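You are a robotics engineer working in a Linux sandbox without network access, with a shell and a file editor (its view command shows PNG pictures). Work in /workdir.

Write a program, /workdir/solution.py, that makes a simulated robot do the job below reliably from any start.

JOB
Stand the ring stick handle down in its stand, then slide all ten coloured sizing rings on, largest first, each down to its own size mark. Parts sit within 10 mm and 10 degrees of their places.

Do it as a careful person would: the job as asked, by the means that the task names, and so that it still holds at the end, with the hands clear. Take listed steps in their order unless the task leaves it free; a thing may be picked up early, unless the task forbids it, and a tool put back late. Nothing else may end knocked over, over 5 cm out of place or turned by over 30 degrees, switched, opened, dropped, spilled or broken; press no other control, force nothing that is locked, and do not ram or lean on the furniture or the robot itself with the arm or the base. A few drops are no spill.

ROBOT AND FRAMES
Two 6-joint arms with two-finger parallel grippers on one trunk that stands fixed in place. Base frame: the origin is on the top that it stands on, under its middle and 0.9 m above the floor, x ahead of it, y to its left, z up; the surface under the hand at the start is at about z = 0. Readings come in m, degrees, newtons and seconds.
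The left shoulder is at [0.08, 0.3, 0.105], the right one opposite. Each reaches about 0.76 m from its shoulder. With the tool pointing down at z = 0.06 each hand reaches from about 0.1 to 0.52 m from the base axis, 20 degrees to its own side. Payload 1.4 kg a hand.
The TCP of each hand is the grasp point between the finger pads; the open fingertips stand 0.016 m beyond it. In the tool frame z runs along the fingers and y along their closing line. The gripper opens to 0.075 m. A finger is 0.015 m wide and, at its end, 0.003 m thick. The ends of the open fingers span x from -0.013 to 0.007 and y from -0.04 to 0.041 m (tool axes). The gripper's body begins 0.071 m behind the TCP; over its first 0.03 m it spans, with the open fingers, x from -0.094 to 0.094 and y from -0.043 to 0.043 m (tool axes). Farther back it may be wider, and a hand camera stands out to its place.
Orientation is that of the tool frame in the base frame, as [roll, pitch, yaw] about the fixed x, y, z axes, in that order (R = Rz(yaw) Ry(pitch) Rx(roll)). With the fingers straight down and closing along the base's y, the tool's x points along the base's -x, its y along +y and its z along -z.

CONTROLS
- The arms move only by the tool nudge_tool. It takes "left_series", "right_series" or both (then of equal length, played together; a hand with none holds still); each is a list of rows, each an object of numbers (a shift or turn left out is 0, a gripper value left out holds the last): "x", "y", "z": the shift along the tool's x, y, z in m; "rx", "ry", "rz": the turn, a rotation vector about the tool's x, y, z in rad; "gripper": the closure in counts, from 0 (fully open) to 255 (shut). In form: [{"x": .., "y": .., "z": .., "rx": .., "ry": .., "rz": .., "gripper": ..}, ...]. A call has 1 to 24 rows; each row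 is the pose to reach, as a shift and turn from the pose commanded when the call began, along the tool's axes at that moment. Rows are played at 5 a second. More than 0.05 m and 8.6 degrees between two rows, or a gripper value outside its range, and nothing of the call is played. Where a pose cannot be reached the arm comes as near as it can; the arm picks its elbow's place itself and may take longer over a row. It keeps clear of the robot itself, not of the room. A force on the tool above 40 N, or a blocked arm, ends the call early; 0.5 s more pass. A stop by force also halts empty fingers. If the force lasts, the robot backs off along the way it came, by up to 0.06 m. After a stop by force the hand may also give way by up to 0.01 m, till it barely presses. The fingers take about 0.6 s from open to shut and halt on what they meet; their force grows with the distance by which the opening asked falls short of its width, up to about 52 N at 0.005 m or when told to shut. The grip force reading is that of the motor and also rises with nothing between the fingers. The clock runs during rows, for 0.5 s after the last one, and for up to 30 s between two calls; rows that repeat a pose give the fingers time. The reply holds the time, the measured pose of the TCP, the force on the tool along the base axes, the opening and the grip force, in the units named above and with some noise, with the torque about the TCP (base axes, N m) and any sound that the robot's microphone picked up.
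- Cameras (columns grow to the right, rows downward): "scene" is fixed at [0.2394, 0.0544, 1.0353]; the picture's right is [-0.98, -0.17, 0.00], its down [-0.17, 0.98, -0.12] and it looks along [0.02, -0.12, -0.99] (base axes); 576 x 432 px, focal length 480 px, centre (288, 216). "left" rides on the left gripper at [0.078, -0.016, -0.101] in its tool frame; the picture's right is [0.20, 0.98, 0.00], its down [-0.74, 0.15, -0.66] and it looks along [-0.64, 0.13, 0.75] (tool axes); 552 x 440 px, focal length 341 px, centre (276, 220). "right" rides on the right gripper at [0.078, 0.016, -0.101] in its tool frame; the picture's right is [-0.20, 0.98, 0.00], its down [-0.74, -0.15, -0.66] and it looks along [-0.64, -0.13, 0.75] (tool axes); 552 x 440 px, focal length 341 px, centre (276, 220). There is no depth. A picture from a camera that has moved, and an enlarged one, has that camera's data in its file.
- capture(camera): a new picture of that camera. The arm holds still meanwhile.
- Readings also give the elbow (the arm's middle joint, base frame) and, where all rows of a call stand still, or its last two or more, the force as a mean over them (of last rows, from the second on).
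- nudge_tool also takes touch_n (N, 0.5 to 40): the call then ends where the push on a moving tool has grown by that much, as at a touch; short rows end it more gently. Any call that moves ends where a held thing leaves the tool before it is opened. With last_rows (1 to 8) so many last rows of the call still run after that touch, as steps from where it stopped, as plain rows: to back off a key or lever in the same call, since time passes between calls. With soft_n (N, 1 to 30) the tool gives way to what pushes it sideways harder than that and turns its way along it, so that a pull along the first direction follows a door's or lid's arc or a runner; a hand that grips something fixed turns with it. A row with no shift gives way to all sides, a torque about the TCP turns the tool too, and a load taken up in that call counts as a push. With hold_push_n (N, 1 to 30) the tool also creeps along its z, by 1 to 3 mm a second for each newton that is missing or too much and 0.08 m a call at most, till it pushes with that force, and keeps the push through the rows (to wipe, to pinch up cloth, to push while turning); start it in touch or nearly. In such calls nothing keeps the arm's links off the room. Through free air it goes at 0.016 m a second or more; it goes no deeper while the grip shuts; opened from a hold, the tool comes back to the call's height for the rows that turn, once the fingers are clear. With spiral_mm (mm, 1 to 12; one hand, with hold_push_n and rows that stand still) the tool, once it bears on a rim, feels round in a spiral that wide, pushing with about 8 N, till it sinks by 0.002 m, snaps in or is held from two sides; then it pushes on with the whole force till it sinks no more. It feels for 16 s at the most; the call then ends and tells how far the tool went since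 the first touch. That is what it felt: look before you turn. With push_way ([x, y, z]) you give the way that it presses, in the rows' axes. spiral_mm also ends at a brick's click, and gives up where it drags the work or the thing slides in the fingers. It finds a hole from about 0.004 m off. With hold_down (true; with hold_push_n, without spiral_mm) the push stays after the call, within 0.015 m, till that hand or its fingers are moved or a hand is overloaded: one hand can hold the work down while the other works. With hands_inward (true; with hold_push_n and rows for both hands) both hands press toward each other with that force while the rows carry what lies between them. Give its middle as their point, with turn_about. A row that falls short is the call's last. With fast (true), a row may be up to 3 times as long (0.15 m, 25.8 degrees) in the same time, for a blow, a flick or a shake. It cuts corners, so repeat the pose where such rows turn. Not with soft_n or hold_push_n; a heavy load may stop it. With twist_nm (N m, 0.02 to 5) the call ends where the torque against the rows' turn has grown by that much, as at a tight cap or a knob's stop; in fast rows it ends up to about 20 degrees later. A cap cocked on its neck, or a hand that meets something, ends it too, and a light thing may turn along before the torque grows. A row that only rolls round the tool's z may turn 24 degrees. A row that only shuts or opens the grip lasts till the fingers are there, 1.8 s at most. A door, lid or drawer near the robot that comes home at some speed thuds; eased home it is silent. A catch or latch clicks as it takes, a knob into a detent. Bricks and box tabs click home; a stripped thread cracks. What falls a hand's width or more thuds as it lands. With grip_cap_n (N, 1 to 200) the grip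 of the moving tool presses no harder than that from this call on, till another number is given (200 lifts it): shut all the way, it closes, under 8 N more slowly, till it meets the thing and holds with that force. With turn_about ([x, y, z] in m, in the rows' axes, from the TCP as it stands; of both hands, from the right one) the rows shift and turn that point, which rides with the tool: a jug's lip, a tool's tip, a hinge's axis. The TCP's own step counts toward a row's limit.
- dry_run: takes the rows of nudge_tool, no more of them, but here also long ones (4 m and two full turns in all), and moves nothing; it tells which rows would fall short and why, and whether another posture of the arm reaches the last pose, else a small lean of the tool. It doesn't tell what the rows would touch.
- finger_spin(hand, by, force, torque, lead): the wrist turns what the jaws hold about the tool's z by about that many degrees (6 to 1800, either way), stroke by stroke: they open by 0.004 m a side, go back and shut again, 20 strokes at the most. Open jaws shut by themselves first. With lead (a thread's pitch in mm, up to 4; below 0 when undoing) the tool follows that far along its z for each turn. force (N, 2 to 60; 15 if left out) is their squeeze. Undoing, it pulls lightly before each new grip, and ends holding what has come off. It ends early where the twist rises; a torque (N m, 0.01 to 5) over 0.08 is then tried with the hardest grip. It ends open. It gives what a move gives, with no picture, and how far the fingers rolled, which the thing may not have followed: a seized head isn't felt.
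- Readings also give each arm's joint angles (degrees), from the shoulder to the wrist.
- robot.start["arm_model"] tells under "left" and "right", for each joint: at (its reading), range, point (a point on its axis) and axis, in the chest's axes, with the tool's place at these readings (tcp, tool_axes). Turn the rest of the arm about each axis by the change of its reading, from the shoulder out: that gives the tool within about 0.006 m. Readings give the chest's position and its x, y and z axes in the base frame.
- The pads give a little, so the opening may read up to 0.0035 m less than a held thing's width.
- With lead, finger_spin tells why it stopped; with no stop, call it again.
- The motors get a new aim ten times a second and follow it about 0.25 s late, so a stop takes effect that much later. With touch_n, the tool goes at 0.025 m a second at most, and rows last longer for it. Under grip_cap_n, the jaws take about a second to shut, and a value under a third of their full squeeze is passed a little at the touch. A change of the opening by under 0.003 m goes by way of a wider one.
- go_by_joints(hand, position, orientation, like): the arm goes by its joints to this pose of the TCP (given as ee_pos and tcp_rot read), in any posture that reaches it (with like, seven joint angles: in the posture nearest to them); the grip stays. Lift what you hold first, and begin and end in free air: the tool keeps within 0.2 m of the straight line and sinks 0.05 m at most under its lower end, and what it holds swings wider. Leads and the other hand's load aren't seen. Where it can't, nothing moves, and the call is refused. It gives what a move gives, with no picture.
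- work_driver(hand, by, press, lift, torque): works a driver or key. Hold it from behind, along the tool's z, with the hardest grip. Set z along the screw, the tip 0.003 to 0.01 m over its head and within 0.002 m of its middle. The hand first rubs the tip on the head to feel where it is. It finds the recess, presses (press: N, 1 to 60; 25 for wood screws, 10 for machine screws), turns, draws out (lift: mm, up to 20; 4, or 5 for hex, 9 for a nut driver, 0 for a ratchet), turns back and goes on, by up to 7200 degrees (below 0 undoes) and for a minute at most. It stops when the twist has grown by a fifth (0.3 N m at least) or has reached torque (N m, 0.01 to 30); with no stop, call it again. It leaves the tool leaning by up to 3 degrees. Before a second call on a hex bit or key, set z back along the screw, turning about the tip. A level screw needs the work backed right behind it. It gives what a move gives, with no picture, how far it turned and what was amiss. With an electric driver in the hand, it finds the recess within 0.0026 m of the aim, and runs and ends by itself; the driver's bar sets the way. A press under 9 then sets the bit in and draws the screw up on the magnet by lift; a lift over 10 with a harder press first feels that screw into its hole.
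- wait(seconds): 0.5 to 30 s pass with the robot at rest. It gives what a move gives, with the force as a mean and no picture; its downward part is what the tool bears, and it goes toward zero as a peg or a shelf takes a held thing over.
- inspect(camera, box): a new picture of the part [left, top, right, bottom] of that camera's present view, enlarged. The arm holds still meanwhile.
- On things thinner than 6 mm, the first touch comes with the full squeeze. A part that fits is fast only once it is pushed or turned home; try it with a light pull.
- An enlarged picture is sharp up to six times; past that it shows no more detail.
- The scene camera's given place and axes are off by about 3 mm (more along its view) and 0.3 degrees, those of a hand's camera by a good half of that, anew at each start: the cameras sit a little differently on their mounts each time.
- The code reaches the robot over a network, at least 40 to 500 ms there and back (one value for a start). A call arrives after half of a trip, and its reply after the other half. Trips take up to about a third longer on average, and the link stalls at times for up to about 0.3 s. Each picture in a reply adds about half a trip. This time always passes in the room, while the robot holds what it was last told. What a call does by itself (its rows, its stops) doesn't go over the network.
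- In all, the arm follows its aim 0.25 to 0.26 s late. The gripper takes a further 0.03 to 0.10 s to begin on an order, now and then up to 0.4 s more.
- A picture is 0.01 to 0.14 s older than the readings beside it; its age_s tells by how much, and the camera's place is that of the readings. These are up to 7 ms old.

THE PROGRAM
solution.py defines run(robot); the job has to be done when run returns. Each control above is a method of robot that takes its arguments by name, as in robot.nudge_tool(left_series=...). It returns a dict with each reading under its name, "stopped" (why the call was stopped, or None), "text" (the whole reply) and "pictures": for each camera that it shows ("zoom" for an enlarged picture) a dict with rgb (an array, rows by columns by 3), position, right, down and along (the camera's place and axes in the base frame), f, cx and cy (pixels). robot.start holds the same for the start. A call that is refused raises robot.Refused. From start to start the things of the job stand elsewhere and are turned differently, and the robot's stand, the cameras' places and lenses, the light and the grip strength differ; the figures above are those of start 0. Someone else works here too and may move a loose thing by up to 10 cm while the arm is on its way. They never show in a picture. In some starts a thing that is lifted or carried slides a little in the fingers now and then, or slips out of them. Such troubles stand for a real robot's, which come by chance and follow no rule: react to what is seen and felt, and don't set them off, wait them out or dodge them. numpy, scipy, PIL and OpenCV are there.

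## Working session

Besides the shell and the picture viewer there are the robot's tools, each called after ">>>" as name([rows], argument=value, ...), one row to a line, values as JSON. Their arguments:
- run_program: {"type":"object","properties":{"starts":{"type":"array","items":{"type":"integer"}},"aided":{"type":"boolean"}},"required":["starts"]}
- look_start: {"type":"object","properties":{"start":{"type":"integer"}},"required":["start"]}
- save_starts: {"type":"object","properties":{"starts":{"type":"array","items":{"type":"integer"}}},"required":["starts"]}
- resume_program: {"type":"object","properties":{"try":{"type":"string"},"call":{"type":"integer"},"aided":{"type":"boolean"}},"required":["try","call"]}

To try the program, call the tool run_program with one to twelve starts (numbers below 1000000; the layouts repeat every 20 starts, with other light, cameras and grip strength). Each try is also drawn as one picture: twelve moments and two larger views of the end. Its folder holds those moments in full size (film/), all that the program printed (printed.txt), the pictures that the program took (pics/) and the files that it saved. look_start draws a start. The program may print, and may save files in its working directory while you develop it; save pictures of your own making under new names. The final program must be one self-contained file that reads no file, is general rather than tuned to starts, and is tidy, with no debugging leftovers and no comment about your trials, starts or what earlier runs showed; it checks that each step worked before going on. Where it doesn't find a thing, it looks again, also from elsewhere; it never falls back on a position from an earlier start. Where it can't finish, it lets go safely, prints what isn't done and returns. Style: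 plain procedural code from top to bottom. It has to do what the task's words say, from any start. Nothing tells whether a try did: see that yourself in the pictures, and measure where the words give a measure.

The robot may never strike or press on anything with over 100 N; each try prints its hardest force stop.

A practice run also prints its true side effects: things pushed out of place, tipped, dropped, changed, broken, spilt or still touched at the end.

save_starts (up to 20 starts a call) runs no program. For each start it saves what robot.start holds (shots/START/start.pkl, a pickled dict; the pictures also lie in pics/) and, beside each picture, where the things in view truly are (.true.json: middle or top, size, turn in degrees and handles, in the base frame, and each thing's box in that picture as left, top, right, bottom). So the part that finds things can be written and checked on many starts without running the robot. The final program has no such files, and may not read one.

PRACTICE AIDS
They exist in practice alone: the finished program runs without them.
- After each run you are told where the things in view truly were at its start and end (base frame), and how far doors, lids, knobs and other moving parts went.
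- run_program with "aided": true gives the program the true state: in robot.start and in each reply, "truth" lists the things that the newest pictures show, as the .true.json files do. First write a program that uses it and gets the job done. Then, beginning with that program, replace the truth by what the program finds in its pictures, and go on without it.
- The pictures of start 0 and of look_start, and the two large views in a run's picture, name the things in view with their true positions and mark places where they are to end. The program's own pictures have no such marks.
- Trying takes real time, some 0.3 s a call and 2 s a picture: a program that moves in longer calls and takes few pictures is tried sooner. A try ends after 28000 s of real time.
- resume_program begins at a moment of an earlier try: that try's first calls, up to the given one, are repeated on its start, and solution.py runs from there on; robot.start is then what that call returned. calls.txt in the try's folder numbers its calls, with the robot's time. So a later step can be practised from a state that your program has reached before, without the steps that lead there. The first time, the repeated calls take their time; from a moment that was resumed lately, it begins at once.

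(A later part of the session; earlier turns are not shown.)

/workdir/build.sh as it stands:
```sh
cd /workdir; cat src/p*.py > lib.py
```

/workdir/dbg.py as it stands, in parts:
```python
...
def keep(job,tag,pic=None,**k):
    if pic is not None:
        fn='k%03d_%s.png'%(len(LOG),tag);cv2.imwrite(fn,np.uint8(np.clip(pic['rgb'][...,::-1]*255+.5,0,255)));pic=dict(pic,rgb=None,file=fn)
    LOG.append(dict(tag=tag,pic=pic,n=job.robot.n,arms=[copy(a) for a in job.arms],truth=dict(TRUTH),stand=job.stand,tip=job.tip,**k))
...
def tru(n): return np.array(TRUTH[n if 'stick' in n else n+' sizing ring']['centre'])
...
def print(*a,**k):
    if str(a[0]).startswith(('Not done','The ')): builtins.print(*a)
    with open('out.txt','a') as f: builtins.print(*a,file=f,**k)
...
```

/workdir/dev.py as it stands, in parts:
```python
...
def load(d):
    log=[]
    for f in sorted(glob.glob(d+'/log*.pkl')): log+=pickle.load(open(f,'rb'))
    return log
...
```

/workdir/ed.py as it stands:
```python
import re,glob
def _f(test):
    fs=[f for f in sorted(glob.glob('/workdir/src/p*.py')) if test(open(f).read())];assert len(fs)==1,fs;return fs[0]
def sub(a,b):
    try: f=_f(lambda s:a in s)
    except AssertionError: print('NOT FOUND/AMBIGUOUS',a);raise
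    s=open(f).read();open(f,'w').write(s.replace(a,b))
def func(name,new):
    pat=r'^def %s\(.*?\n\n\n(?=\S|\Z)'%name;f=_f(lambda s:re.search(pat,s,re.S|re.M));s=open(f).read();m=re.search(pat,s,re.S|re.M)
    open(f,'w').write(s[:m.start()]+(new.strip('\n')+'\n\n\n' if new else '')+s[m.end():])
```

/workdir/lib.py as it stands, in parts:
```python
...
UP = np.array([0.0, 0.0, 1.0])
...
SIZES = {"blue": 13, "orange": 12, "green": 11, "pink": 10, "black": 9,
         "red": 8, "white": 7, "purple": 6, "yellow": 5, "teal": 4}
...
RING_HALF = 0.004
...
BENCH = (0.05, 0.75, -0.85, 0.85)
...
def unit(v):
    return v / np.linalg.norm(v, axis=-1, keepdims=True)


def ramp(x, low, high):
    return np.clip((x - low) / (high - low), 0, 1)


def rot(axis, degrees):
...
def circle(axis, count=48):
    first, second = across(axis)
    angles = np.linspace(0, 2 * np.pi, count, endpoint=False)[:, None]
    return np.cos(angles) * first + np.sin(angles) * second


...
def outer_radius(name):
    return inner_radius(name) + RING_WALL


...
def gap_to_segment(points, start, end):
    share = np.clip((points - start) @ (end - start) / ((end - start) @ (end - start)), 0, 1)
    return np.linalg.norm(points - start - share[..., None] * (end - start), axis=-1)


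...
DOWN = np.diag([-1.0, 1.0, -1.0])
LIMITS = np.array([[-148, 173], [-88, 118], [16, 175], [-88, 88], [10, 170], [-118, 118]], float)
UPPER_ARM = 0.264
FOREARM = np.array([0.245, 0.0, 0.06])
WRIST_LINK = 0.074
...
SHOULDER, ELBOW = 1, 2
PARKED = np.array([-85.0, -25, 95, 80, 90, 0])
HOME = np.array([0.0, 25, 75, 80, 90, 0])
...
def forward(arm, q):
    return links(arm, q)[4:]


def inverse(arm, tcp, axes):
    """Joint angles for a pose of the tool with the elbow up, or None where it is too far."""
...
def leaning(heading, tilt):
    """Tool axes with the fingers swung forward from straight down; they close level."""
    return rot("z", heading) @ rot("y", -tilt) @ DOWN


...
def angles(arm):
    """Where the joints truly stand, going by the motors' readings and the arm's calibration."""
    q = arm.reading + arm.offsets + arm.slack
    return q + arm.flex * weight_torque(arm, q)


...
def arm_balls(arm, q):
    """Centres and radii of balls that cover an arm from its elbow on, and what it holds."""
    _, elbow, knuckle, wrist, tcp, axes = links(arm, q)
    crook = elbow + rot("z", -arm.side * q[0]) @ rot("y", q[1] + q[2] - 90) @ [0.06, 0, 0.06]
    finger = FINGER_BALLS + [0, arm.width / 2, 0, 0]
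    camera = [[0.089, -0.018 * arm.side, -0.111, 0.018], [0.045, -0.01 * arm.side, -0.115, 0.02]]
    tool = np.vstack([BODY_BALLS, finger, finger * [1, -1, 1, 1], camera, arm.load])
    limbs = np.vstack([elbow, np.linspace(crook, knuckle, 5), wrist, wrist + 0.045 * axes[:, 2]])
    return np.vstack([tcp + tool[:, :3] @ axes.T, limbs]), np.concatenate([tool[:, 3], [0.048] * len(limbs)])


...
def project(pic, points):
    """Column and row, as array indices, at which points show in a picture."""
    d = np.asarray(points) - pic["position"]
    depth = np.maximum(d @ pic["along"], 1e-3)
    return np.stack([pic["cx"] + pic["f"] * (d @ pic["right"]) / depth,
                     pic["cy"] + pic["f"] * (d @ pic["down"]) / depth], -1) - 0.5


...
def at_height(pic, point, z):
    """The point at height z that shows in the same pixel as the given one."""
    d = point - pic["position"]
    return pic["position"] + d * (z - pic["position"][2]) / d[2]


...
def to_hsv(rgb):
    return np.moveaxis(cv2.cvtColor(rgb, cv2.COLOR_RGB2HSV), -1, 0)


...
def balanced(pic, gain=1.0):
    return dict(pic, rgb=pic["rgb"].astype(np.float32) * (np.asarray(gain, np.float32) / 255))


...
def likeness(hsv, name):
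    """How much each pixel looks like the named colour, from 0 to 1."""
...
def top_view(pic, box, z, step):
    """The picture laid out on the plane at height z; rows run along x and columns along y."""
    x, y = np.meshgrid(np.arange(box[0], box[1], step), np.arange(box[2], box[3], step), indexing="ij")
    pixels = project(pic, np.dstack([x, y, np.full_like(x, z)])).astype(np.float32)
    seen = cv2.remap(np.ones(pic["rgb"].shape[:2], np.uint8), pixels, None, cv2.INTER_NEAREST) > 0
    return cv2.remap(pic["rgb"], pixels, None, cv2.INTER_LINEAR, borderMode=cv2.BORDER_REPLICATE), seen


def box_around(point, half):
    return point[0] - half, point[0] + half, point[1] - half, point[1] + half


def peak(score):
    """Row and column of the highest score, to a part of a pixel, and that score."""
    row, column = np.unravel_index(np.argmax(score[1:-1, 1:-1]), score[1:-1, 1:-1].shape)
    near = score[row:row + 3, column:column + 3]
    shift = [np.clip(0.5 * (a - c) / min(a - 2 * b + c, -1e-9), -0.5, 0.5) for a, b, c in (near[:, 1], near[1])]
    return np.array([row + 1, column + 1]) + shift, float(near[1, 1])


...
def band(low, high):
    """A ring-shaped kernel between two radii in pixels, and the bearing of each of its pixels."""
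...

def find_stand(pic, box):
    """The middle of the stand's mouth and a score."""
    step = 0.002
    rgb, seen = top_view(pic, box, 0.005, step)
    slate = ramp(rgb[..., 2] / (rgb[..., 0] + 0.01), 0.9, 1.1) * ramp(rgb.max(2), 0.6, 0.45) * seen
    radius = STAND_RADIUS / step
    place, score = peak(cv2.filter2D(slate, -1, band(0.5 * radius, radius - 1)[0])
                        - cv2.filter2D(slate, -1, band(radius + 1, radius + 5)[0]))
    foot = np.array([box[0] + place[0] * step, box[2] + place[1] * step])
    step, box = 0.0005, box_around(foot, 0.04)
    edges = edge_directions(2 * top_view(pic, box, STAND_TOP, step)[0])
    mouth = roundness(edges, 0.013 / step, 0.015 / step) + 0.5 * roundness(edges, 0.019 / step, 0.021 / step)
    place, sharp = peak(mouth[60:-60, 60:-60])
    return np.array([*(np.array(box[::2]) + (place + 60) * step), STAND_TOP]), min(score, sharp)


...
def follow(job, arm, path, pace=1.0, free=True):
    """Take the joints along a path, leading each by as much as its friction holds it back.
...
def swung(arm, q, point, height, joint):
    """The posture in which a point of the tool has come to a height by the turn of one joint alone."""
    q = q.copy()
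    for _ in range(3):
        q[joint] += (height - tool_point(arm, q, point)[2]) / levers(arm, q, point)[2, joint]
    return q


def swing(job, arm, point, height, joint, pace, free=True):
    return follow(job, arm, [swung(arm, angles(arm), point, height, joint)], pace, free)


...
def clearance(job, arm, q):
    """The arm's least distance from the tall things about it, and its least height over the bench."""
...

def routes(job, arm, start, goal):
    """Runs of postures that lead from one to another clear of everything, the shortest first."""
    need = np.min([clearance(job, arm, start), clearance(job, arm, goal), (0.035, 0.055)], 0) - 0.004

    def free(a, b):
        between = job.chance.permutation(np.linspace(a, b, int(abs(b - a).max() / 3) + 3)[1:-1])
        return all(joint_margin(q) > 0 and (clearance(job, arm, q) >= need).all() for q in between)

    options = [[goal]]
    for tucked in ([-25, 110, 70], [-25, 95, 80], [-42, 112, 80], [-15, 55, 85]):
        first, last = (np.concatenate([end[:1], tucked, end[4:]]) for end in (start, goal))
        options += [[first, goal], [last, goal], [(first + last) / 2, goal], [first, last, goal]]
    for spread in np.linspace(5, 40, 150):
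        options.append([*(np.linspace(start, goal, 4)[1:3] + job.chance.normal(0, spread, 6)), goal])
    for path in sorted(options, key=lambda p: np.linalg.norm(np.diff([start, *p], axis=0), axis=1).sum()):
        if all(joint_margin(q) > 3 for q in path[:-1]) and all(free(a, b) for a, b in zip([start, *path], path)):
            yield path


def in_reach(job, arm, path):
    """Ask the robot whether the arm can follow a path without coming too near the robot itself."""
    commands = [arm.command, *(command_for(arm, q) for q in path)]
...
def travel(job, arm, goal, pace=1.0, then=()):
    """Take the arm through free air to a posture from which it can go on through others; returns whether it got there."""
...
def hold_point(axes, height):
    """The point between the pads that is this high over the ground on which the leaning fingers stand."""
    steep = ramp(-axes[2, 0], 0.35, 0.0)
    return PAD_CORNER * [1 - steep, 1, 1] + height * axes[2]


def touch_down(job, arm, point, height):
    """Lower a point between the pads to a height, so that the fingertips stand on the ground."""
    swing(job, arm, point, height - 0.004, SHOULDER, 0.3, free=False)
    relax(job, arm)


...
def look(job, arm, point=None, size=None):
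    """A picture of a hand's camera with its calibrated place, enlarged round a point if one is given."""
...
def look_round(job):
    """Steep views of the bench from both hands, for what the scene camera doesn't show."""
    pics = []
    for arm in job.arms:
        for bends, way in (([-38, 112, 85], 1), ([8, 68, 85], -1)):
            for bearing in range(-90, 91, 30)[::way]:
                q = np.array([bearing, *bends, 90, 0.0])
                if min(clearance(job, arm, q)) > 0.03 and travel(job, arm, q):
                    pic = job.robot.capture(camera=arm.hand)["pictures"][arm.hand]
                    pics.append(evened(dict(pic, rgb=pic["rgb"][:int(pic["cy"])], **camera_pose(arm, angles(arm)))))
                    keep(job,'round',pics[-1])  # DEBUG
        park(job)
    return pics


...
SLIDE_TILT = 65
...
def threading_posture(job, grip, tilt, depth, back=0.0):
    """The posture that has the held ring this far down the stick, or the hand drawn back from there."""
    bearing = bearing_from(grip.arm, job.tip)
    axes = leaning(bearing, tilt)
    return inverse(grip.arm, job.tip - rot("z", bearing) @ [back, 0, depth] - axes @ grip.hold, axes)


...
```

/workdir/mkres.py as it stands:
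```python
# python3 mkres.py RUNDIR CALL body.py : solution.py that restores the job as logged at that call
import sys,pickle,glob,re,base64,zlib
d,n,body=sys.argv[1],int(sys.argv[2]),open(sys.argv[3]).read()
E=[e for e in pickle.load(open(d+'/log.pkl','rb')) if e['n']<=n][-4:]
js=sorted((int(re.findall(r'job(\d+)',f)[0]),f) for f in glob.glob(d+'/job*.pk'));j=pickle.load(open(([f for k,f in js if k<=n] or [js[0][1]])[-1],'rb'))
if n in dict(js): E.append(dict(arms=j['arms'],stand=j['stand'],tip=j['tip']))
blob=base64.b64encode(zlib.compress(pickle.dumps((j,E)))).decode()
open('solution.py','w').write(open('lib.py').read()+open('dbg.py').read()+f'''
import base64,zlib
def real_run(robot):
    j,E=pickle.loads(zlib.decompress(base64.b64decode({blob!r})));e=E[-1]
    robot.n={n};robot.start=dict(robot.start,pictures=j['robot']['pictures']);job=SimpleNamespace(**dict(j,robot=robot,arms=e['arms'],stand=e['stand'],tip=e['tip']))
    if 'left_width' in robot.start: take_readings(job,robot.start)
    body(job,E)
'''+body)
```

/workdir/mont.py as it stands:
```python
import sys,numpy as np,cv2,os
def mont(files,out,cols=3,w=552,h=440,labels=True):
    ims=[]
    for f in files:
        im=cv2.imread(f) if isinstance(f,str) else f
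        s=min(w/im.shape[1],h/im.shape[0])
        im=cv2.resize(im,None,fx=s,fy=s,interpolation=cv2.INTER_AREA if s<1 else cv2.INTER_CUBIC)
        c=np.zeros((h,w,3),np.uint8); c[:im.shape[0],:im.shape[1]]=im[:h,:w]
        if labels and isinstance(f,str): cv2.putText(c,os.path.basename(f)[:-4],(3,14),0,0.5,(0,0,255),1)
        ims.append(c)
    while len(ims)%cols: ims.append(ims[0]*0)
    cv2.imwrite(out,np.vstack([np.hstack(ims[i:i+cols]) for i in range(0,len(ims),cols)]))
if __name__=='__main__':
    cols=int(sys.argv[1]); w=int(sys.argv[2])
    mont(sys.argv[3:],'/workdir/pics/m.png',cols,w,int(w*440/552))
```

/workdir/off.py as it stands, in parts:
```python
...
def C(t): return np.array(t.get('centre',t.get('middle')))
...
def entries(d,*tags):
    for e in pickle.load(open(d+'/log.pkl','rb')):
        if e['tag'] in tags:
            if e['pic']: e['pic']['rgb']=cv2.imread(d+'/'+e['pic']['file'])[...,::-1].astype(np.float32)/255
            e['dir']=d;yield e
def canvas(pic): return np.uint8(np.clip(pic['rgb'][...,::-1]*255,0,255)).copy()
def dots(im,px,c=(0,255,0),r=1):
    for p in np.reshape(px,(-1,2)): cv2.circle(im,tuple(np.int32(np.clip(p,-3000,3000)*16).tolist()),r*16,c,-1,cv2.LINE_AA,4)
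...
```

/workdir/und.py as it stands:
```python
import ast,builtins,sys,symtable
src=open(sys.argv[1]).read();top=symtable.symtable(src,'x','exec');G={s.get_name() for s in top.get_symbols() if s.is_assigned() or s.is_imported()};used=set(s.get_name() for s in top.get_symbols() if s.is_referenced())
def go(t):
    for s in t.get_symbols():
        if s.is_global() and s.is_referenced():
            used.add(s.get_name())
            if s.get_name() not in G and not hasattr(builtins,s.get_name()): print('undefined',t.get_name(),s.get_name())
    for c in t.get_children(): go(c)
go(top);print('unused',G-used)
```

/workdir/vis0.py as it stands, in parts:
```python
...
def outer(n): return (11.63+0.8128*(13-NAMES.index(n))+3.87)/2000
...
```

```bash
cd /workdir && python3 -c "
from off import *
job=SimpleNamespace(**pickle.load(open('runs/033_start76/job190.pk','rb')))
arm=job.arms[0];place=job.rings['white'];hold=hold_point(leaning(0,45),RING_HALF)
q=np.array([ 28.,  25.,  96.,  56.,  45., -94.])+arm.offsets
ax=forward(arm,swung(arm,q,hold,place[2],SHOULDER))[1]
ax=min((ax@rot('y',a) for a in(88,-88)),key=lambda m:m[2,2])
q2=inverse(arm,place+0.007*UP-ax@hold,ax);q3=swung(arm,q2,hold,.05,SHOULDER)
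for x in (q,q2,q3): print(x.round(),clearance(job,arm,x))
for a,b in((q,q3),(q3,PARKED)):
  p=next(routes(job,arm,a,b));print(np.round(p));print(np.round([clearance(job,arm,x)[0] for u,v in zip([a,*p],p) for x in np.linspace(u,v,12)],3))
c,r=arm_balls(arm,q3);print((gap_to_segment(c,job.stand,job.tip)-r-.014).round(3))
"; grep -n "joint_margin" src/*.py | cut -c1-190
```

```text
[ 28.  26.  94.  58.  45. -95.] (np.float64(0.0032961517069841975), np.float64(0.032347926464967876))
[ 62.  55.  67.  83. 126. -51.] (np.float64(0.013456703332715855), np.float64(-0.006702642187803393))
[ 62.  49.  67.  83. 126. -51.] (np.float64(0.036691685960981754), np.float64(0.03648516823309718))
[[ 45.  32.  77.  71.  71. -83.]
 [ 57.  39.  68.  79.  98. -69.]
 [ 62.  49.  67.  83. 126. -51.]]
[ 0.003  0.001  0.001  0.002  0.001 -0.001  0.     0.003  0.009  0.016  0.024  0.024  0.024  0.026  0.028  0.03   0.033  0.034  0.035  0.036  0.037  0.039  0.041  0.044  0.044  0.048  0.051  0.05
  0.047  0.044  0.042  0.041  0.039  0.039  0.038  0.037]
[[ 62. -25.  95.  80. 126. -51.]
 [-85. -25.  95.  80.  90.   0.]]
[0.037 0.047 0.048 0.051 0.057 0.067 0.081 0.097 0.104 0.105 0.11  0.12  0.12  0.153 0.153 0.153 0.153 0.153 0.153 0.148 0.142 0.13  0.123 0.123]
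[0.156 0.138 0.135 0.113 0.115 0.089 0.047 0.055 0.068 0.105 0.091 0.097 0.108 0.137 0.087 0.102 0.221 0.177 0.162 0.155 0.155 0.163 0.157 0.129]
src/p1_base.py:203:def joint_margin(q):
src/p3_motion.py:110:    return path if min(map(joint_margin, path)) > 0 else None
src/p3_motion.py:210:        return all(joint_margin(q) > 0 and (clearance(job, arm, q) >= need).all() for q in between)
src/p3_motion.py:219:        if all(joint_margin(q) > 3 for q in path[:-1]) and all(free(a, b) for a, b in zip([start, *path], path)):
src/p3_motion.py:238:    if joint_margin(goal) > 0:
src/p4_look.py:37:        if in_view(pic, point, 55) and project(pic, point)[1] < 0.6 * pic["cy"] and joint_margin(q) > 8:
src/p5_stick.py:15:            if joint_margin(q) > 3 and clearance(job, arm, q)[0] > 0:
src/p5_stick.py:42:        plans.append((joint_margin(grasp.q) - 200, grasp, None))
src/p5_stick.py:46:            room = min(map(joint_margin, [grasp.q, *postures]))
src/p5_stick.py:181:        suits = (joint_margin(q) > 8 and room_at(job, np.linspace(*ends, 20)).min() > 0.04
src/p6_rings.py:30:    tilts = [tilt for tilt in range(39, SLIDE_TILT, 2) if joint_margin(threading_posture(job, grip, tilt, -0.024)) > 4]
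src/p6_rings.py:41:        if joint_margin(q) > 3:
src/p6_rings.py:43:            room, gap = min(map(joint_margin, postures)), min(clearance(job, arm, each)[0] for each in postures)
```

```bash
cd /workdir && python3 -c "
from off import *
job=SimpleNamespace(**pickle.load(open('runs/033_start76/job190.pk','rb')))
arm=job.arms[0]
q=np.array([ 28.,  25.,  96.,  56.,  45., -94.])+arm.offsets
c,r=arm_balls(arm,q);print((gap_to_segment(c,job.stand,job.tip)-r-.014).round(3));print(c[-8:].round(3))
"; sed -n 314,340p runs/036_start76/calls.txt; ls runs/036_start76/film; cat > b5.py <<'E'
def body(job,E):
    p=job.robot.inspect(camera='scene',box=[130,60,346,222])['pictures']['zoom'];keep(job,'top',balanced(p))
    builtins.print(TRUTH['ring stick'],job.arms[0].reading)
E
cp runs/033_start76/job190.pk runs/036_start76/; python3 mkres.py runs/036_start76 317 b5.py
```

```text
[0.07  0.027 0.06  0.011 0.055 0.003 0.037 0.023 0.005 0.021 0.084 0.077 0.072 0.083 0.096 0.07  0.262 0.187 0.143 0.102 0.063 0.027 0.026 0.012]
[[0.185 0.236 0.342]
 [0.257 0.198 0.364]
 [0.292 0.179 0.341]
 [0.328 0.16  0.318]
 [0.363 0.141 0.295]
 [0.398 0.123 0.272]
 [0.4   0.122 0.198]
 [0.386 0.093 0.166]]
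314 569.6 s dry_run
315 573.9 s nudge_tool
316 578.1 s nudge_tool
317 578.2 s inspect
318 580.3 s nudge_tool
319 581.5 s nudge_tool
320 582.7 s nudge_tool
321 585.3 s nudge_tool
322 586.3 s nudge_tool
323 588.8 s nudge_tool
324 591.4 s nudge_tool
325 591.5 s dry_run
326 594.7 s nudge_tool
327 597.8 s nudge_tool
328 601.4 s nudge_tool
329 602.4 s nudge_tool
330 604.0 s nudge_tool
331 606.6 s nudge_tool
332 606.8 s dry_run
333 611.8 s nudge_tool
334 616.7 s nudge_tool
335 617.6 s go_by_joints
336 619.9 s nudge_tool
337 620.0 s dry_run
338 625.2 s nudge_tool
339 625.3 s inspect
340 628.1 s nudge_tool
00_0s.png
01_31s.png
02_78s.png
03_108s.png
04_140s.png
05_199s.png
06_248s.png
07_344s.png
08_434s.png
09_539s.png
10_706s.png
11_770s.png
```

>>> resume_program(try="036_start76", call=317, aided=true)

```text
start 76: the program ran to its end; ended at 579 s after 1 calls; force stops 0; side effects: none; picture: runs/038_start76/film.png
truly, at the start (base frame, m): ring stick stand middle [0.442, 0.045, 0.03], turned -97.0 degrees; ring stick middle [0.487, -0.036, 0.01], turned 90.0 degrees; black sizing ring middle [0.361, 0.184, 0.004], turned -34.0 degrees; blue sizing ring middle [0.303, -0.051, 0.004], turned 11.0 degrees; purple sizing ring middle [0.53, 0.084, 0.004], turned -36.0 degrees; green sizing ring middle [0.327, 0.261, 0.004], turned 111.0 degrees; teal sizing ring middle [0.232, -0.221, 0.01], turned 121.0 degrees; white sizing ring middle [0.356, 0.041, 0.004], turned -156.0 degrees; orange sizing ring middle [0.298, -0.11, 0.004], turned 120.0 degrees; yellow sizing ring middle [0.423, -0.232, 0.004], turned 43.0 degrees; red sizing ring middle [0.351, -0.232, 0.004], turned -20.0 degrees; pink sizing ring middle [0.37, -0.16, 0.004], turned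 21.0 degrees; brass wire spool middle [0.502, 0.37, 0.011], turned -90.0 degrees; wire nippers handle middle [0.555, 0.276, 0.007], turned to 20.0 degrees (shut 20.0, open 0.0); wire nippers middle [0.575, 0.245, 0.007], turned -142.0 degrees; wrapped bead ring middle [0.455, 0.487, 0.004], turned -90.0 degrees
truly, at the end (base frame, m): ring stick stand middle [0.442, 0.045, 0.03], turned -97.0 degrees; ring stick middle [0.442, 0.046, 0.157], turned 170.0 degrees; black sizing ring middle [0.368, 0.179, 0.011], turned -41.0 degrees; blue sizing ring middle [0.288, -0.043, 0.004], turned 26.0 degrees; purple sizing ring middle [0.53, 0.084, 0.004], turned -36.0 degrees; teal sizing ring middle [0.232, -0.221, 0.01], turned 121.0 degrees; white sizing ring middle [0.356, 0.041, 0.004], turned -156.0 degrees; orange sizing ring middle [0.298, -0.112, 0.013], turned 59.0 degrees; yellow sizing ring middle [0.423, -0.232, 0.004], turned 43.0 degrees; red sizing ring middle [0.357, -0.211, 0.004], turned 10.0 degrees; pink sizing ring middle [0.363, -0.134, 0.004], turned 10.0 degrees; ring size board middle [0.226, 0.165, 0.003], turned -90.0 degrees; threaded bead middle [0.597, -0.094, 0.003], turned -8.0 degrees; ring size board middle [0.205, -0.193, 0.003], turned -96.0 degrees; wire nippers middle [0.575, 0.245, 0.007], turned -142.0 degrees; wire nippers handle middle [0.555, 0.276, 0.007], turned to 20.0 degrees (shut 20.0, open 0.0)
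truly, parts that move: wire nippers handle turns from 20 (shut) to 0 (open) degrees: 20 at the start, 20 to 20 on the way, 20 at the end; chain-nose pliers handle turns from 34 (shut) to 0 (open) degrees: 34 at the start, 34 to 34 on the way, 34 at the end
{'name': 'ring stick', 'centre': [0.442, 0.046, 0.157], 'size': [0.025, 0.025, 0.29], 'yaw': 170.0, 'tilt': 0, 'foot_top_z': [0.012, 0.302]} [ 28.154  25.012  96.587  55.982  44.581 -93.904]
```

```bash
cd /workdir && cat > b5.py <<'E'
def body(job,E):
    def st(t):
        p=job.robot.inspect(camera='scene',box=[170,40,386,202])['pictures']['zoom'];keep(job,'top',balanced(p))
        keep(job,'top',look(job,job.arms[1]))
        builtins.print(t,tru('ring stick'),TRUTH['ring stick']['tilt'],np.round(clearance(job,arm,angles(arm)),3))
    arm=job.arms[0];hold=hold_point(leaning(0,45),RING_HALF)
    travel(job,job.arms[1],np.array([45,-50,140,10,90,0.]))
    st('hover')
    touch_down(job,arm,hold,.004);st('down')
    swing(job,arm,hold,.034,SHOULDER,.4);st('up')
    q3=np.array([ 62.,  49.,  67.,  83., 126., -51.])
    p=next(routes(job,arm,angles(arm),q3));builtins.print(np.round(p))
    for u,v in zip([angles(arm),*p],p):
        for x in np.linspace(u,v,4)[1:]:
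            follow(job,arm,[x],.7);st('way')
E
python3 mkres.py runs/036_start76 317 b5.py
```

```text
(no output)
```

>>> resume_program(try="036_start76", call=317, aided=true)

```text
start 76: the program ran to its end; ended at 615 s after 43 calls; force stops 0; side effects: none; picture: runs/039_start76/film.png
truly, at the start (base frame, m): ring stick stand middle [0.442, 0.045, 0.03], turned -97.0 degrees; ring stick middle [0.487, -0.036, 0.01], turned 90.0 degrees; black sizing ring middle [0.361, 0.184, 0.004], turned -34.0 degrees; blue sizing ring middle [0.303, -0.051, 0.004], turned 11.0 degrees; purple sizing ring middle [0.53, 0.084, 0.004], turned -36.0 degrees; green sizing ring middle [0.327, 0.261, 0.004], turned 111.0 degrees; teal sizing ring middle [0.232, -0.221, 0.01], turned 121.0 degrees; white sizing ring middle [0.356, 0.041, 0.004], turned -156.0 degrees; orange sizing ring middle [0.298, -0.11, 0.004], turned 120.0 degrees; yellow sizing ring middle [0.423, -0.232, 0.004], turned 43.0 degrees; red sizing ring middle [0.351, -0.232, 0.004], turned -20.0 degrees; pink sizing ring middle [0.37, -0.16, 0.004], turned 21.0 degrees; brass wire spool middle [0.502, 0.37, 0.011], turned -90.0 degrees; wire nippers handle middle [0.555, 0.276, 0.007], turned to 20.0 degrees (shut 20.0, open 0.0); wire nippers middle [0.575, 0.245, 0.007], turned -142.0 degrees; wrapped bead ring middle [0.455, 0.487, 0.004], turned -90.0 degrees
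truly, at the end (base frame, m): ring stick stand middle [0.377, -0.035, 0.041], turned -22.0 degrees; ring stick middle [0.306, -0.14, 0.027], turned 143.0 degrees; black sizing ring middle [0.368, 0.179, 0.011], turned -41.0 degrees; blue sizing ring middle [0.288, -0.043, 0.004], turned 26.0 degrees; purple sizing ring middle [0.53, 0.084, 0.004], turned -36.0 degrees; green sizing ring middle [0.328, 0.262, 0.012], turned 142.0 degrees; teal sizing ring middle [0.23, -0.221, 0.01], turned 121.0 degrees; white sizing ring middle [0.356, 0.041, 0.004], turned -156.0 degrees; orange sizing ring middle [0.248, -0.108, 0.01], turned -67.0 degrees; yellow sizing ring middle [0.423, -0.232, 0.004], turned 43.0 degrees; red sizing ring middle [0.357, -0.211, 0.004], turned 10.0 degrees; pink sizing ring middle [0.363, -0.134, 0.004], turned 10.0 degrees; ring size board middle [0.226, 0.165, 0.003], turned -90.0 degrees; stone bead middle [0.507, 0.128, 0.003], turned -94.0 degrees; ring size board middle [0.204, -0.193, 0.003], turned -96.0 degrees; threaded bead middle [0.597, -0.094, 0.003], turned -8.0 degrees
truly, parts that move: wire nippers handle turns from 20 (shut) to 0 (open) degrees: 20 at the start, 20 to 20 on the way, 20 at the end
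hover [0.442 0.046 0.157] 0 [0.009 0.028]
down [0.442 0.046 0.157] 0 [0.008 0.002]
up [0.442 0.046 0.157] 0 [0.009 0.03 ]
[[ 45.  26.  88.  69.  67. -84.]
 [ 56.  34.  78.  78.  94. -69.]
 [ 62.  49.  67.  83. 126. -51.]]
way [0.43  0.028 0.161] 8 [0.016 0.028]
way [ 0.403 -0.003  0.162] 22 [0.022 0.028]
way [ 0.383 -0.023  0.156] 32 [0.044 0.034]
way [ 0.371 -0.038  0.149] 40 [0.035 0.03 ]
way [ 0.358 -0.054  0.138] 48 [0.01  0.029]
way [ 0.306 -0.14   0.027] 96 [-0.003  0.029]
way [ 0.306 -0.14   0.027] 96 [-0.003  0.029]
way [ 0.306 -0.14   0.027] 96 [-0.003  0.029]
way [ 0.306 -0.14   0.027] 96 [-0.003  0.029]
```

```bash
cd /workdir && python3 -c "
from off import *
mont.mont([canvas(e['pic']) for e in entries(sorted(glob.glob('runs/*'))[-1],'top')][:12],'pics/m.png',4,414,330)"
```

```text
(no output)
```

View /workdir/pics/m.png

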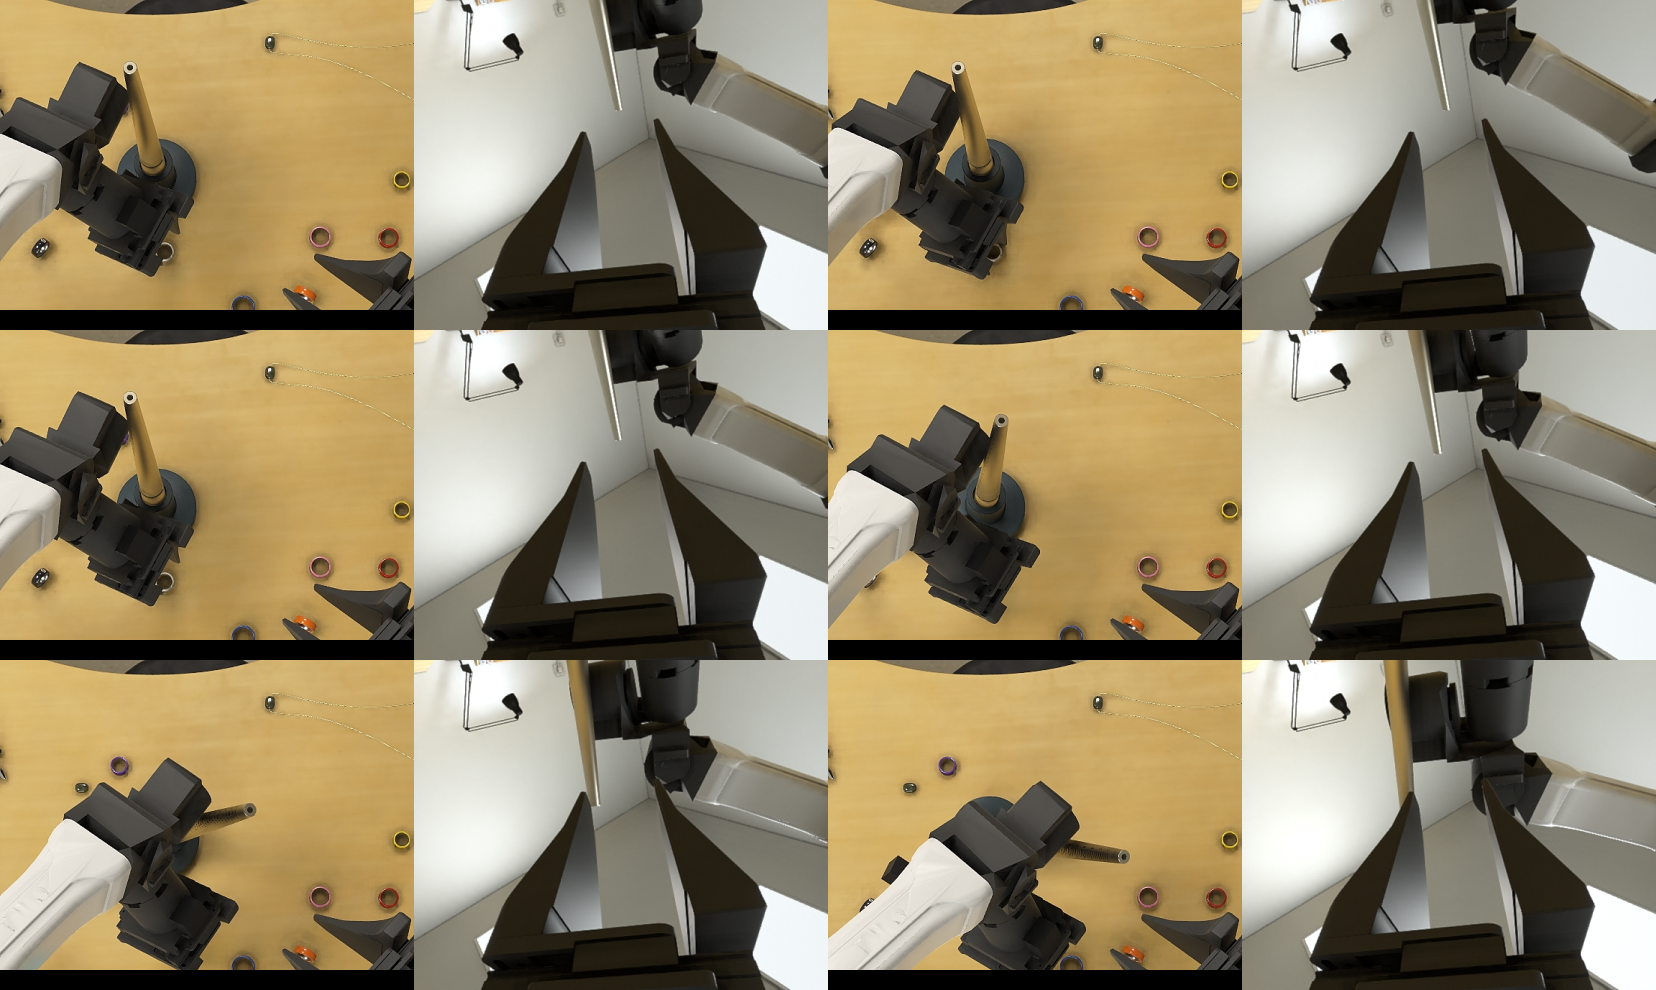

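```bash
cd /workdir && python3 - <<'E'
from ed import *
sub('''    limbs = np.vstack([elbow, np.linspace(crook, knuckle, 5), wrist, wrist + 0.045 * axes[:, 2]])
    return np.vstack([tcp + tool[:, :3] @ axes.T, limbs]), np.concatenate([tool[:, 3], [0.048] * len(limbs)])''',
'''    motor = wrist + np.outer([0.04, 0.075], axes @ DOWN @ rot("z", -arm.side * q[5])[:, 0])
    limbs = np.vstack([elbow, np.linspace(crook, knuckle, 5), wrist, wrist + 0.045 * axes[:, 2], motor])
    return np.vstack([tcp + tool[:, :3] @ axes.T, limbs]), np.concatenate([tool[:, 3], [0.048] * 8, [0.042] * 2])''')
E
sh build.sh; cat > bl.py <<'E'
from off import *
ims=[]
E=list(entries('runs/039_start76','top'))
for e in [E[i] for i in (0,1,10,11,14,15,20,21,22)]:
    p=e['pic'];im=canvas(p);a=e['arms'][0];m=np.zeros(im.shape[:2],np.uint8)
    for c,r in zip(*arm_balls(a,angles(a))):
        d=c-p['position'];L=np.linalg.norm(d);k=r/L
        cv2.fillConvexPoly(m,np.int32(project(p,c-d*k*k+r*np.sqrt(1-k*k)*circle(unit(d))).clip(-3000,3000)),255)
    im=np.uint8(255*(im/255.)**.6);cv2.drawContours(im,cv2.findContours(m,cv2.RETR_LIST,1)[0],-1,(0,0,255),1);ims.append(im)
mont.mont(ims,'pics/m.png',3,552,440)
E
python3 bl.py
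```

```text
(no output)
```

View /workdir/pics/m.png

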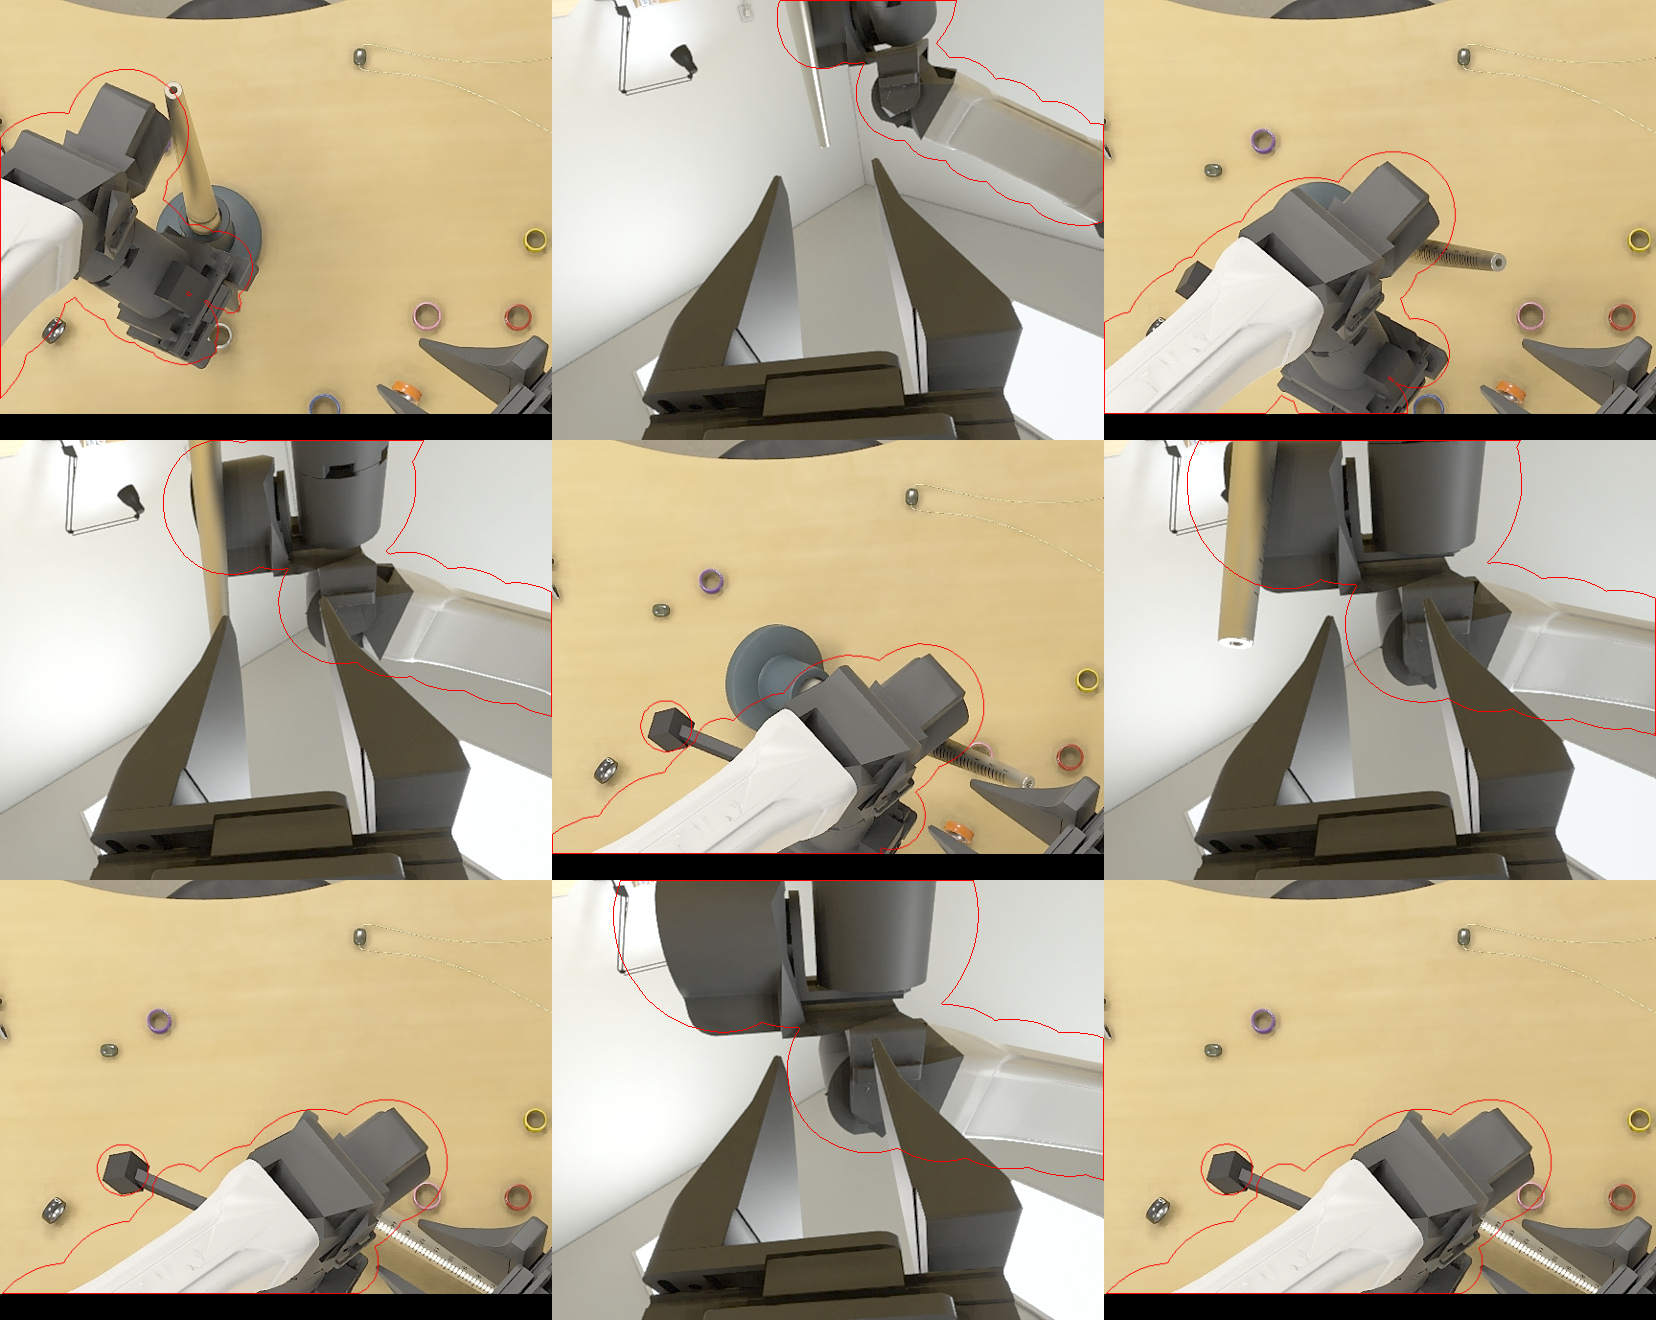

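```bash
cd /workdir && python3 - <<'E'
from ed import *
sub('''    motor = wrist + np.outer([0.04, 0.075], axes @ DOWN @ rot("z", -arm.side * q[5])[:, 0])
''','''    motor = wrist + 0.1 * (knuckle - wrist) + 0.065 * axes @ DOWN @ rot("z", -arm.side * q[5])[:, 0]
''')
sub("[0.048] * 8, [0.042] * 2])","[0.048] * len(limbs)])")
func('joint_margin','''
def joint_margin(arm, *postures):
    """Degrees to the nearest joint limit, or to where the wrist comes over the arm's own foot."""
    if any(q is None for q in postures):
        return -99.0
    motors = np.array(postures) - arm.offsets
    upper, fore, hand = np.radians(np.cumsum(motors[:, 1:4], 1)).T
    out = UPPER_ARM * np.sin(upper) + FOREARM[0] * np.sin(fore) - FOREARM[2] * np.cos(fore) + WRIST_LINK * np.sin(hand)
    return min((motors - LIMITS[:, 0]).min(), (LIMITS[:, 1] - motors).min(), 400 * (out.min() - 0.03))
''')
sub("min(map(joint_margin, path))","joint_margin(arm, *path)")
sub("min(map(joint_margin, [grasp.q, *postures]))","joint_margin(grasp.arm, grasp.q, *postures)")
sub("min(map(joint_margin, postures))","joint_margin(arm, *postures)")
sub("joint_margin(grasp.q) - 200","joint_margin(grasp.arm, grasp.q) - 200")
sub('''    tilts = [tilt for tilt in range(39, SLIDE_TILT, 2) if joint_margin(threading_posture(job, grip, tilt, -0.024)) > 4]''',
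'''    tilts = [tilt for tilt in range(39, SLIDE_TILT, 2)
             if joint_margin(grip.arm, threading_posture(job, grip, tilt, -0.024)) > 3]''')
func('routes','''
def routes(job, arm, start, goal):
    """Runs of postures that lead from one to another, the shortest first; only their ends may come near anything."""
    ends = np.array([start, goal])
    at_ends = np.array([clearance(job, arm, end) for end in ends]) - 0.004

    def clear(q):
        need = np.vstack([at_ends + np.outer(abs(ends - q).max(1), (0.0008, 0.0004)), (0.032, 0.05)]).min(0)
        return joint_margin(arm, q) > least and (clearance(job, arm, q) >= need).all()

    least, options = min(joint_margin(arm, *ends) - 0.1, 3), [[goal]]
    for tucked in ([-25, 110, 70], [-25, 95, 80], [-42, 112, 80], [-15, 55, 80]):
        first, last = (np.concatenate([end[:1], tucked, end[4:]]) for end in ends)
        options += [[first, goal], [last, goal], [(first + last) / 2, goal], [first, last, goal]]
    for spread in np.linspace(5, 40, 300):
        options.append([*(np.linspace(start, goal, 4)[1:3] + job.chance.normal(0, spread, 6)), goal])
    for path in sorted(options, key=lambda p: np.linalg.norm(np.diff([start, *p], axis=0), axis=1).sum()):
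        between = [np.linspace(a, b, int(abs(b - a).max() / 3) + 2) for a, b in zip([start, *path], path)]
        if all(map(clear, job.chance.permutation(np.vstack(between)))):
            yield path
''')
sub("    if joint_margin(goal) > 0:\n","    if joint_margin(arm, goal) > 1 and clearance(job, arm, goal)[0] > 0:\n")
import glob
for f in glob.glob('src/p*.py'):
    s=open(f).read();open(f,'w').write(s.replace("joint_margin(q)","joint_margin(arm, q)"))
sub("(([-38, 112, 85], 1), ([8, 68, 85], -1))","(([-38, 112, 85], 1), ([8, 68, 85], -1))")
sub("q = np.array([bearing, *bends, 90, 0.0])\n","q = arm.offsets + [bearing, *bends, 90, 0]\n")
E
sh build.sh; python3 und.py lib.py; python3 - <<'E'
from off import *
for f in sorted(glob.glob('runs/0[23]*/job1[5-9]?.pk')):
    j=pickle.load(open(f,'rb'));print(f[5:16],*[a.offsets.round(1) for a in j['arms']])
E
```

```text
undefined look_round keep
undefined search keep
undefined locate_tip keep
undefined take_stick keep
undefined gap_from_the_side keep
undefined gap_from_the_side TRUTH
undefined sight_handle keep
undefined sight_handle TRUTH
undefined take_ring keep
undefined sight_tip keep
undefined sight_tip rel
undefined height_over_mark keep
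undefined height_over_mark rel
undefined run save
unused {'run'}
020_start42 [-0.2 -0.5 -1.2  0.2 -1.   0.6] [ 0.4  0.9 -1.8  1.5  1.3 -3.6]
020_start42 [-0.2 -0.5 -1.2  0.2 -1.   0.6] [ 0.4  0.9 -1.8  1.5  1.3 -3.6]
020_start54 [ 0.4  0.3 -1.8  3.6  1.3  2.2] [-0.1  0.4 -0.7  0.3 -0.1  0.3]
020_start54 [ 0.4  0.3 -1.8  3.6  1.3  2.2] [-0.1  0.4 -0.7  0.3 -0.1  0.3]
022_start48 [-0.4  1.2 -0.7 -5.3 -0.2 -0.4] [ 0.6  1.  -0.9  2.2  1.1 -0.8]
022_start49 [ 0.8  0.7 -1.7  2.8  1.8 -1. ] [ 0.   1.1 -1.4 -0.1 -0.6 -0.7]
022_start49 [ 0.8  0.7 -1.7  2.8  1.8 -1. ] [ 0.   1.1 -1.4 -0.1 -0.6 -0.7]
022_start50 [ 0.2  1.2 -1.8  1.2  0.  -0.6] [-0.5  0.4 -1.1  1.  -1.6  2.3]
022_start50 [ 0.2  1.2 -1.8  1.2  0.  -0.6] [-0.5  0.4 -1.1  1.  -1.6  2.3]
022_start52 [-0.1  1.3 -0.6 -1.4 -2.5  1.7] [-0.2  0.3 -1.6  5.1 -0.4 -0.5]
022_start53 [-0.4  0.5 -0.9 -0.9 -0.2  0.6] [ 0.   0.7 -1.6 -1.7 -0.4  0.2]
022_start53 [-0.4  0.5 -0.9 -0.9 -0.2  0.6] [ 0.   0.7 -1.6 -1.7 -0.4  0.2]
029_start60 [-0.1  1.1 -1.5  3.4 -0.8  2.7] [ 0.1  0.7 -1.3 -4.5  0.6 -0.1]
029_start60 [-0.1  1.1 -1.5  3.4 -0.8  2.7] [ 0.1  0.7 -1.3 -4.5  0.6 -0.1]
029_start62 [-0.5  0.1 -1.3 -0.  -1.1  0.6] [ 0.4  0.7 -2.2  1.9  1.2 -3.8]
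029_start62 [-0.5  0.1 -1.3 -0.  -1.1  0.6] [ 0.4  0.7 -2.2  1.9  1.2 -3.8]
029_start71 [ 0.1  0.3 -1.1 -0.8  0.2 -2.2] [-0.4  0.8 -1.6  2.9 -1.8 -5.1]
033_start63 [-0.   0.6 -1.7 -3.  -0.5  1.1] [ 0.8 -0.2 -0.7 -2.8  3.  -3.9]
033_start65 [ 0.5  1.4 -1.5 -2.6  1.2  0. ] [-0.1  0.7 -1.5 -2.5 -1.1  2.2]
033_start65 [ 0.5  1.4 -1.5 -2.6  1.2  0. ] [-0.1  0.7 -1.5 -2.5 -1.1  2.2]
033_start67 [ 0.   0.7 -0.9 -1.1 -0.2 -0.5] [-0.4  0.7 -2.1  1.1 -1.5 -0.8]
033_start73 [-0.   0.7 -1.6 -0.5 -0.3  0.4] [-0.  -0.4 -1.4 -1.6 -0.   0.9]
033_start73 [-0.   0.7 -1.6 -0.5 -0.3  0.4] [-0.  -0.4 -1.4 -1.6 -0.   0.9]
033_start74 [ 0.6  0.2 -0.6  2.9  1.4  2.3] [ 0.2  0.3 -1.1  0.5 -0.  -0. ]
033_start75 [ 0.  -0.2 -0.4  0.5  0.3 -1.3] [ 0.2  0.6 -0.4 -0.8  0.8 -1.5]
033_start76 [ 0.1  0.7 -1.7  2.3  0.2 -1.4] [-0.1 -0.2 -0.5 -0.9 -0.2 -2.2]
033_start77 [ 0.6  0.7 -1.4  3.3  1.5  0.7] [-0.4 -0.2 -0.6 -2.  -2.   1.2]
033_start79 [ 0.4  0.7 -0.1 -3.5  2.5  0.7] [ 0.4  0.7 -2.2 -0.8  1.2  1.2]
036_start76 [ 0.1  0.7 -1.7  2.3  0.2 -1.4] [-0.1 -0.2 -0.5 -0.9 -0.2 -2.2]
```

```bash
cd /workdir && python3 - <<'E'
from ed import *
sub("PARKED = np.array([-85.0, -25, 95, 80, 90, 0])","PARKED = np.array([-85.0, -25, 95, 75, 90, 0])")
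sub("([-25, 110, 70], [-25, 95, 80], [-42, 112, 80], [-15, 55, 80])","([-25, 110, 70], [-25, 95, 75], [-42, 112, 75], [-15, 55, 75])")
sub('''def find_stand(pic, box):''','''def find_ring_on_rim(pic, name):
    """Middle, axis and score of the named ring where it stands on its rim and shows from above as a short bar."""
    step, radius = 0.001, outer_radius(name)
    rgb, seen = top_view(pic, BENCH, 1.8 * radius, step)
    hsv = to_hsv(rgb)
    like = likeness(hsv, name)
    on_bench = ramp(cv2.filter2D(np.float32(seen & (hsv[2] > 0.33)), -1, band(20, 26)[0]), 0.6, 0.85) * seen
    grid, fits = np.dstack(np.mgrid[-20:21, -20:21]) * step, []
    for axis in circle(UP, 36)[:18]:
        along, aside = grid @ axis[:2], grid @ np.cross(UP, axis)[:2]
        parts = [(abs(along) < 0.0035) & (abs(aside - way * radius / 2) < radius / 2) for way in (-1, 1)]
        parts += [(abs(along - way * 0.009) < 0.004) & (abs(aside) < radius) for way in (-1, 1)]
        parts += [(abs(along) < 0.005) & (abs(aside - way * (radius + 0.004)) < 0.003) for way in (-1, 1)]
        shares = [cv2.filter2D(like, -1, part / part.sum()) for part in parts]
        place, score = peak((np.mean(shares[:2], 0) - np.sum(shares[2:], 0)) * on_bench)
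        top = np.array([*(np.array(BENCH[::2]) + place * step), 1.8 * radius])
        fits.append((at_height(pic, top, top[2]) - 0.8 * radius * UP, axis, score))
    return max(fits, key=itemgetter(2))


def find_stand(pic, box):''')
sub("fits.append((at_height(pic, top, top[2]) - 0.8 * radius * UP, axis, score))","fits.append((np.array([*(np.array(BENCH[::2]) + place * step), radius]), axis, score))")
sub("        top = np.array([*(np.array(BENCH[::2]) + place * step), 1.8 * radius])\n","")
E
sh build.sh; cat > r2.py <<'E'
from off import *
import sys
ims=[]
for d in ['runs/033_start84',*glob.glob('runs/03[5-7]*'),*sorted(glob.glob('runs/033_start[67]*'))[:int(sys.argv[1])]]:
    e=list(entries(d,'above'))[-1];p=e['pic'];o=[];t0=time.time()
    for n in SIZES:
        t=e['truth'][n+' sizing ring'];c,a,s=find_ring_on_rim(p,n)
        if 60<t['tilt']<120: o.append('[%s %.2f %.1fmm]'%(n,s,np.linalg.norm((c-C(t))[:2])*1e3))
        elif s>.3: o.append('%s %.2f%s'%(n,s,'(self)' if np.linalg.norm((c-C(t))[:2])<.02 else ''))
        if s>.4 or 60<t['tilt']<120:
            im=cv2.resize(canvas(dict(rgb=top_view(p,box_around(c,.03),c[2],.0006)[0])),(300,300),interpolation=cv2.INTER_CUBIC);dots(im,150+np.outer(np.arange(-100,101,20),a[1::-1]),r=2);ims.append(im)
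    print(d,round(time.time()-t0),*o)
mont.mont(ims[:40],'pics/m.png',10,150,150)
E
OMP_NUM_THREADS=1 python3 r2.py 10
```

```text
Still running in the background as job /tmp/bash_jobs.1000/89a2377e7270 (pid 8102).
```

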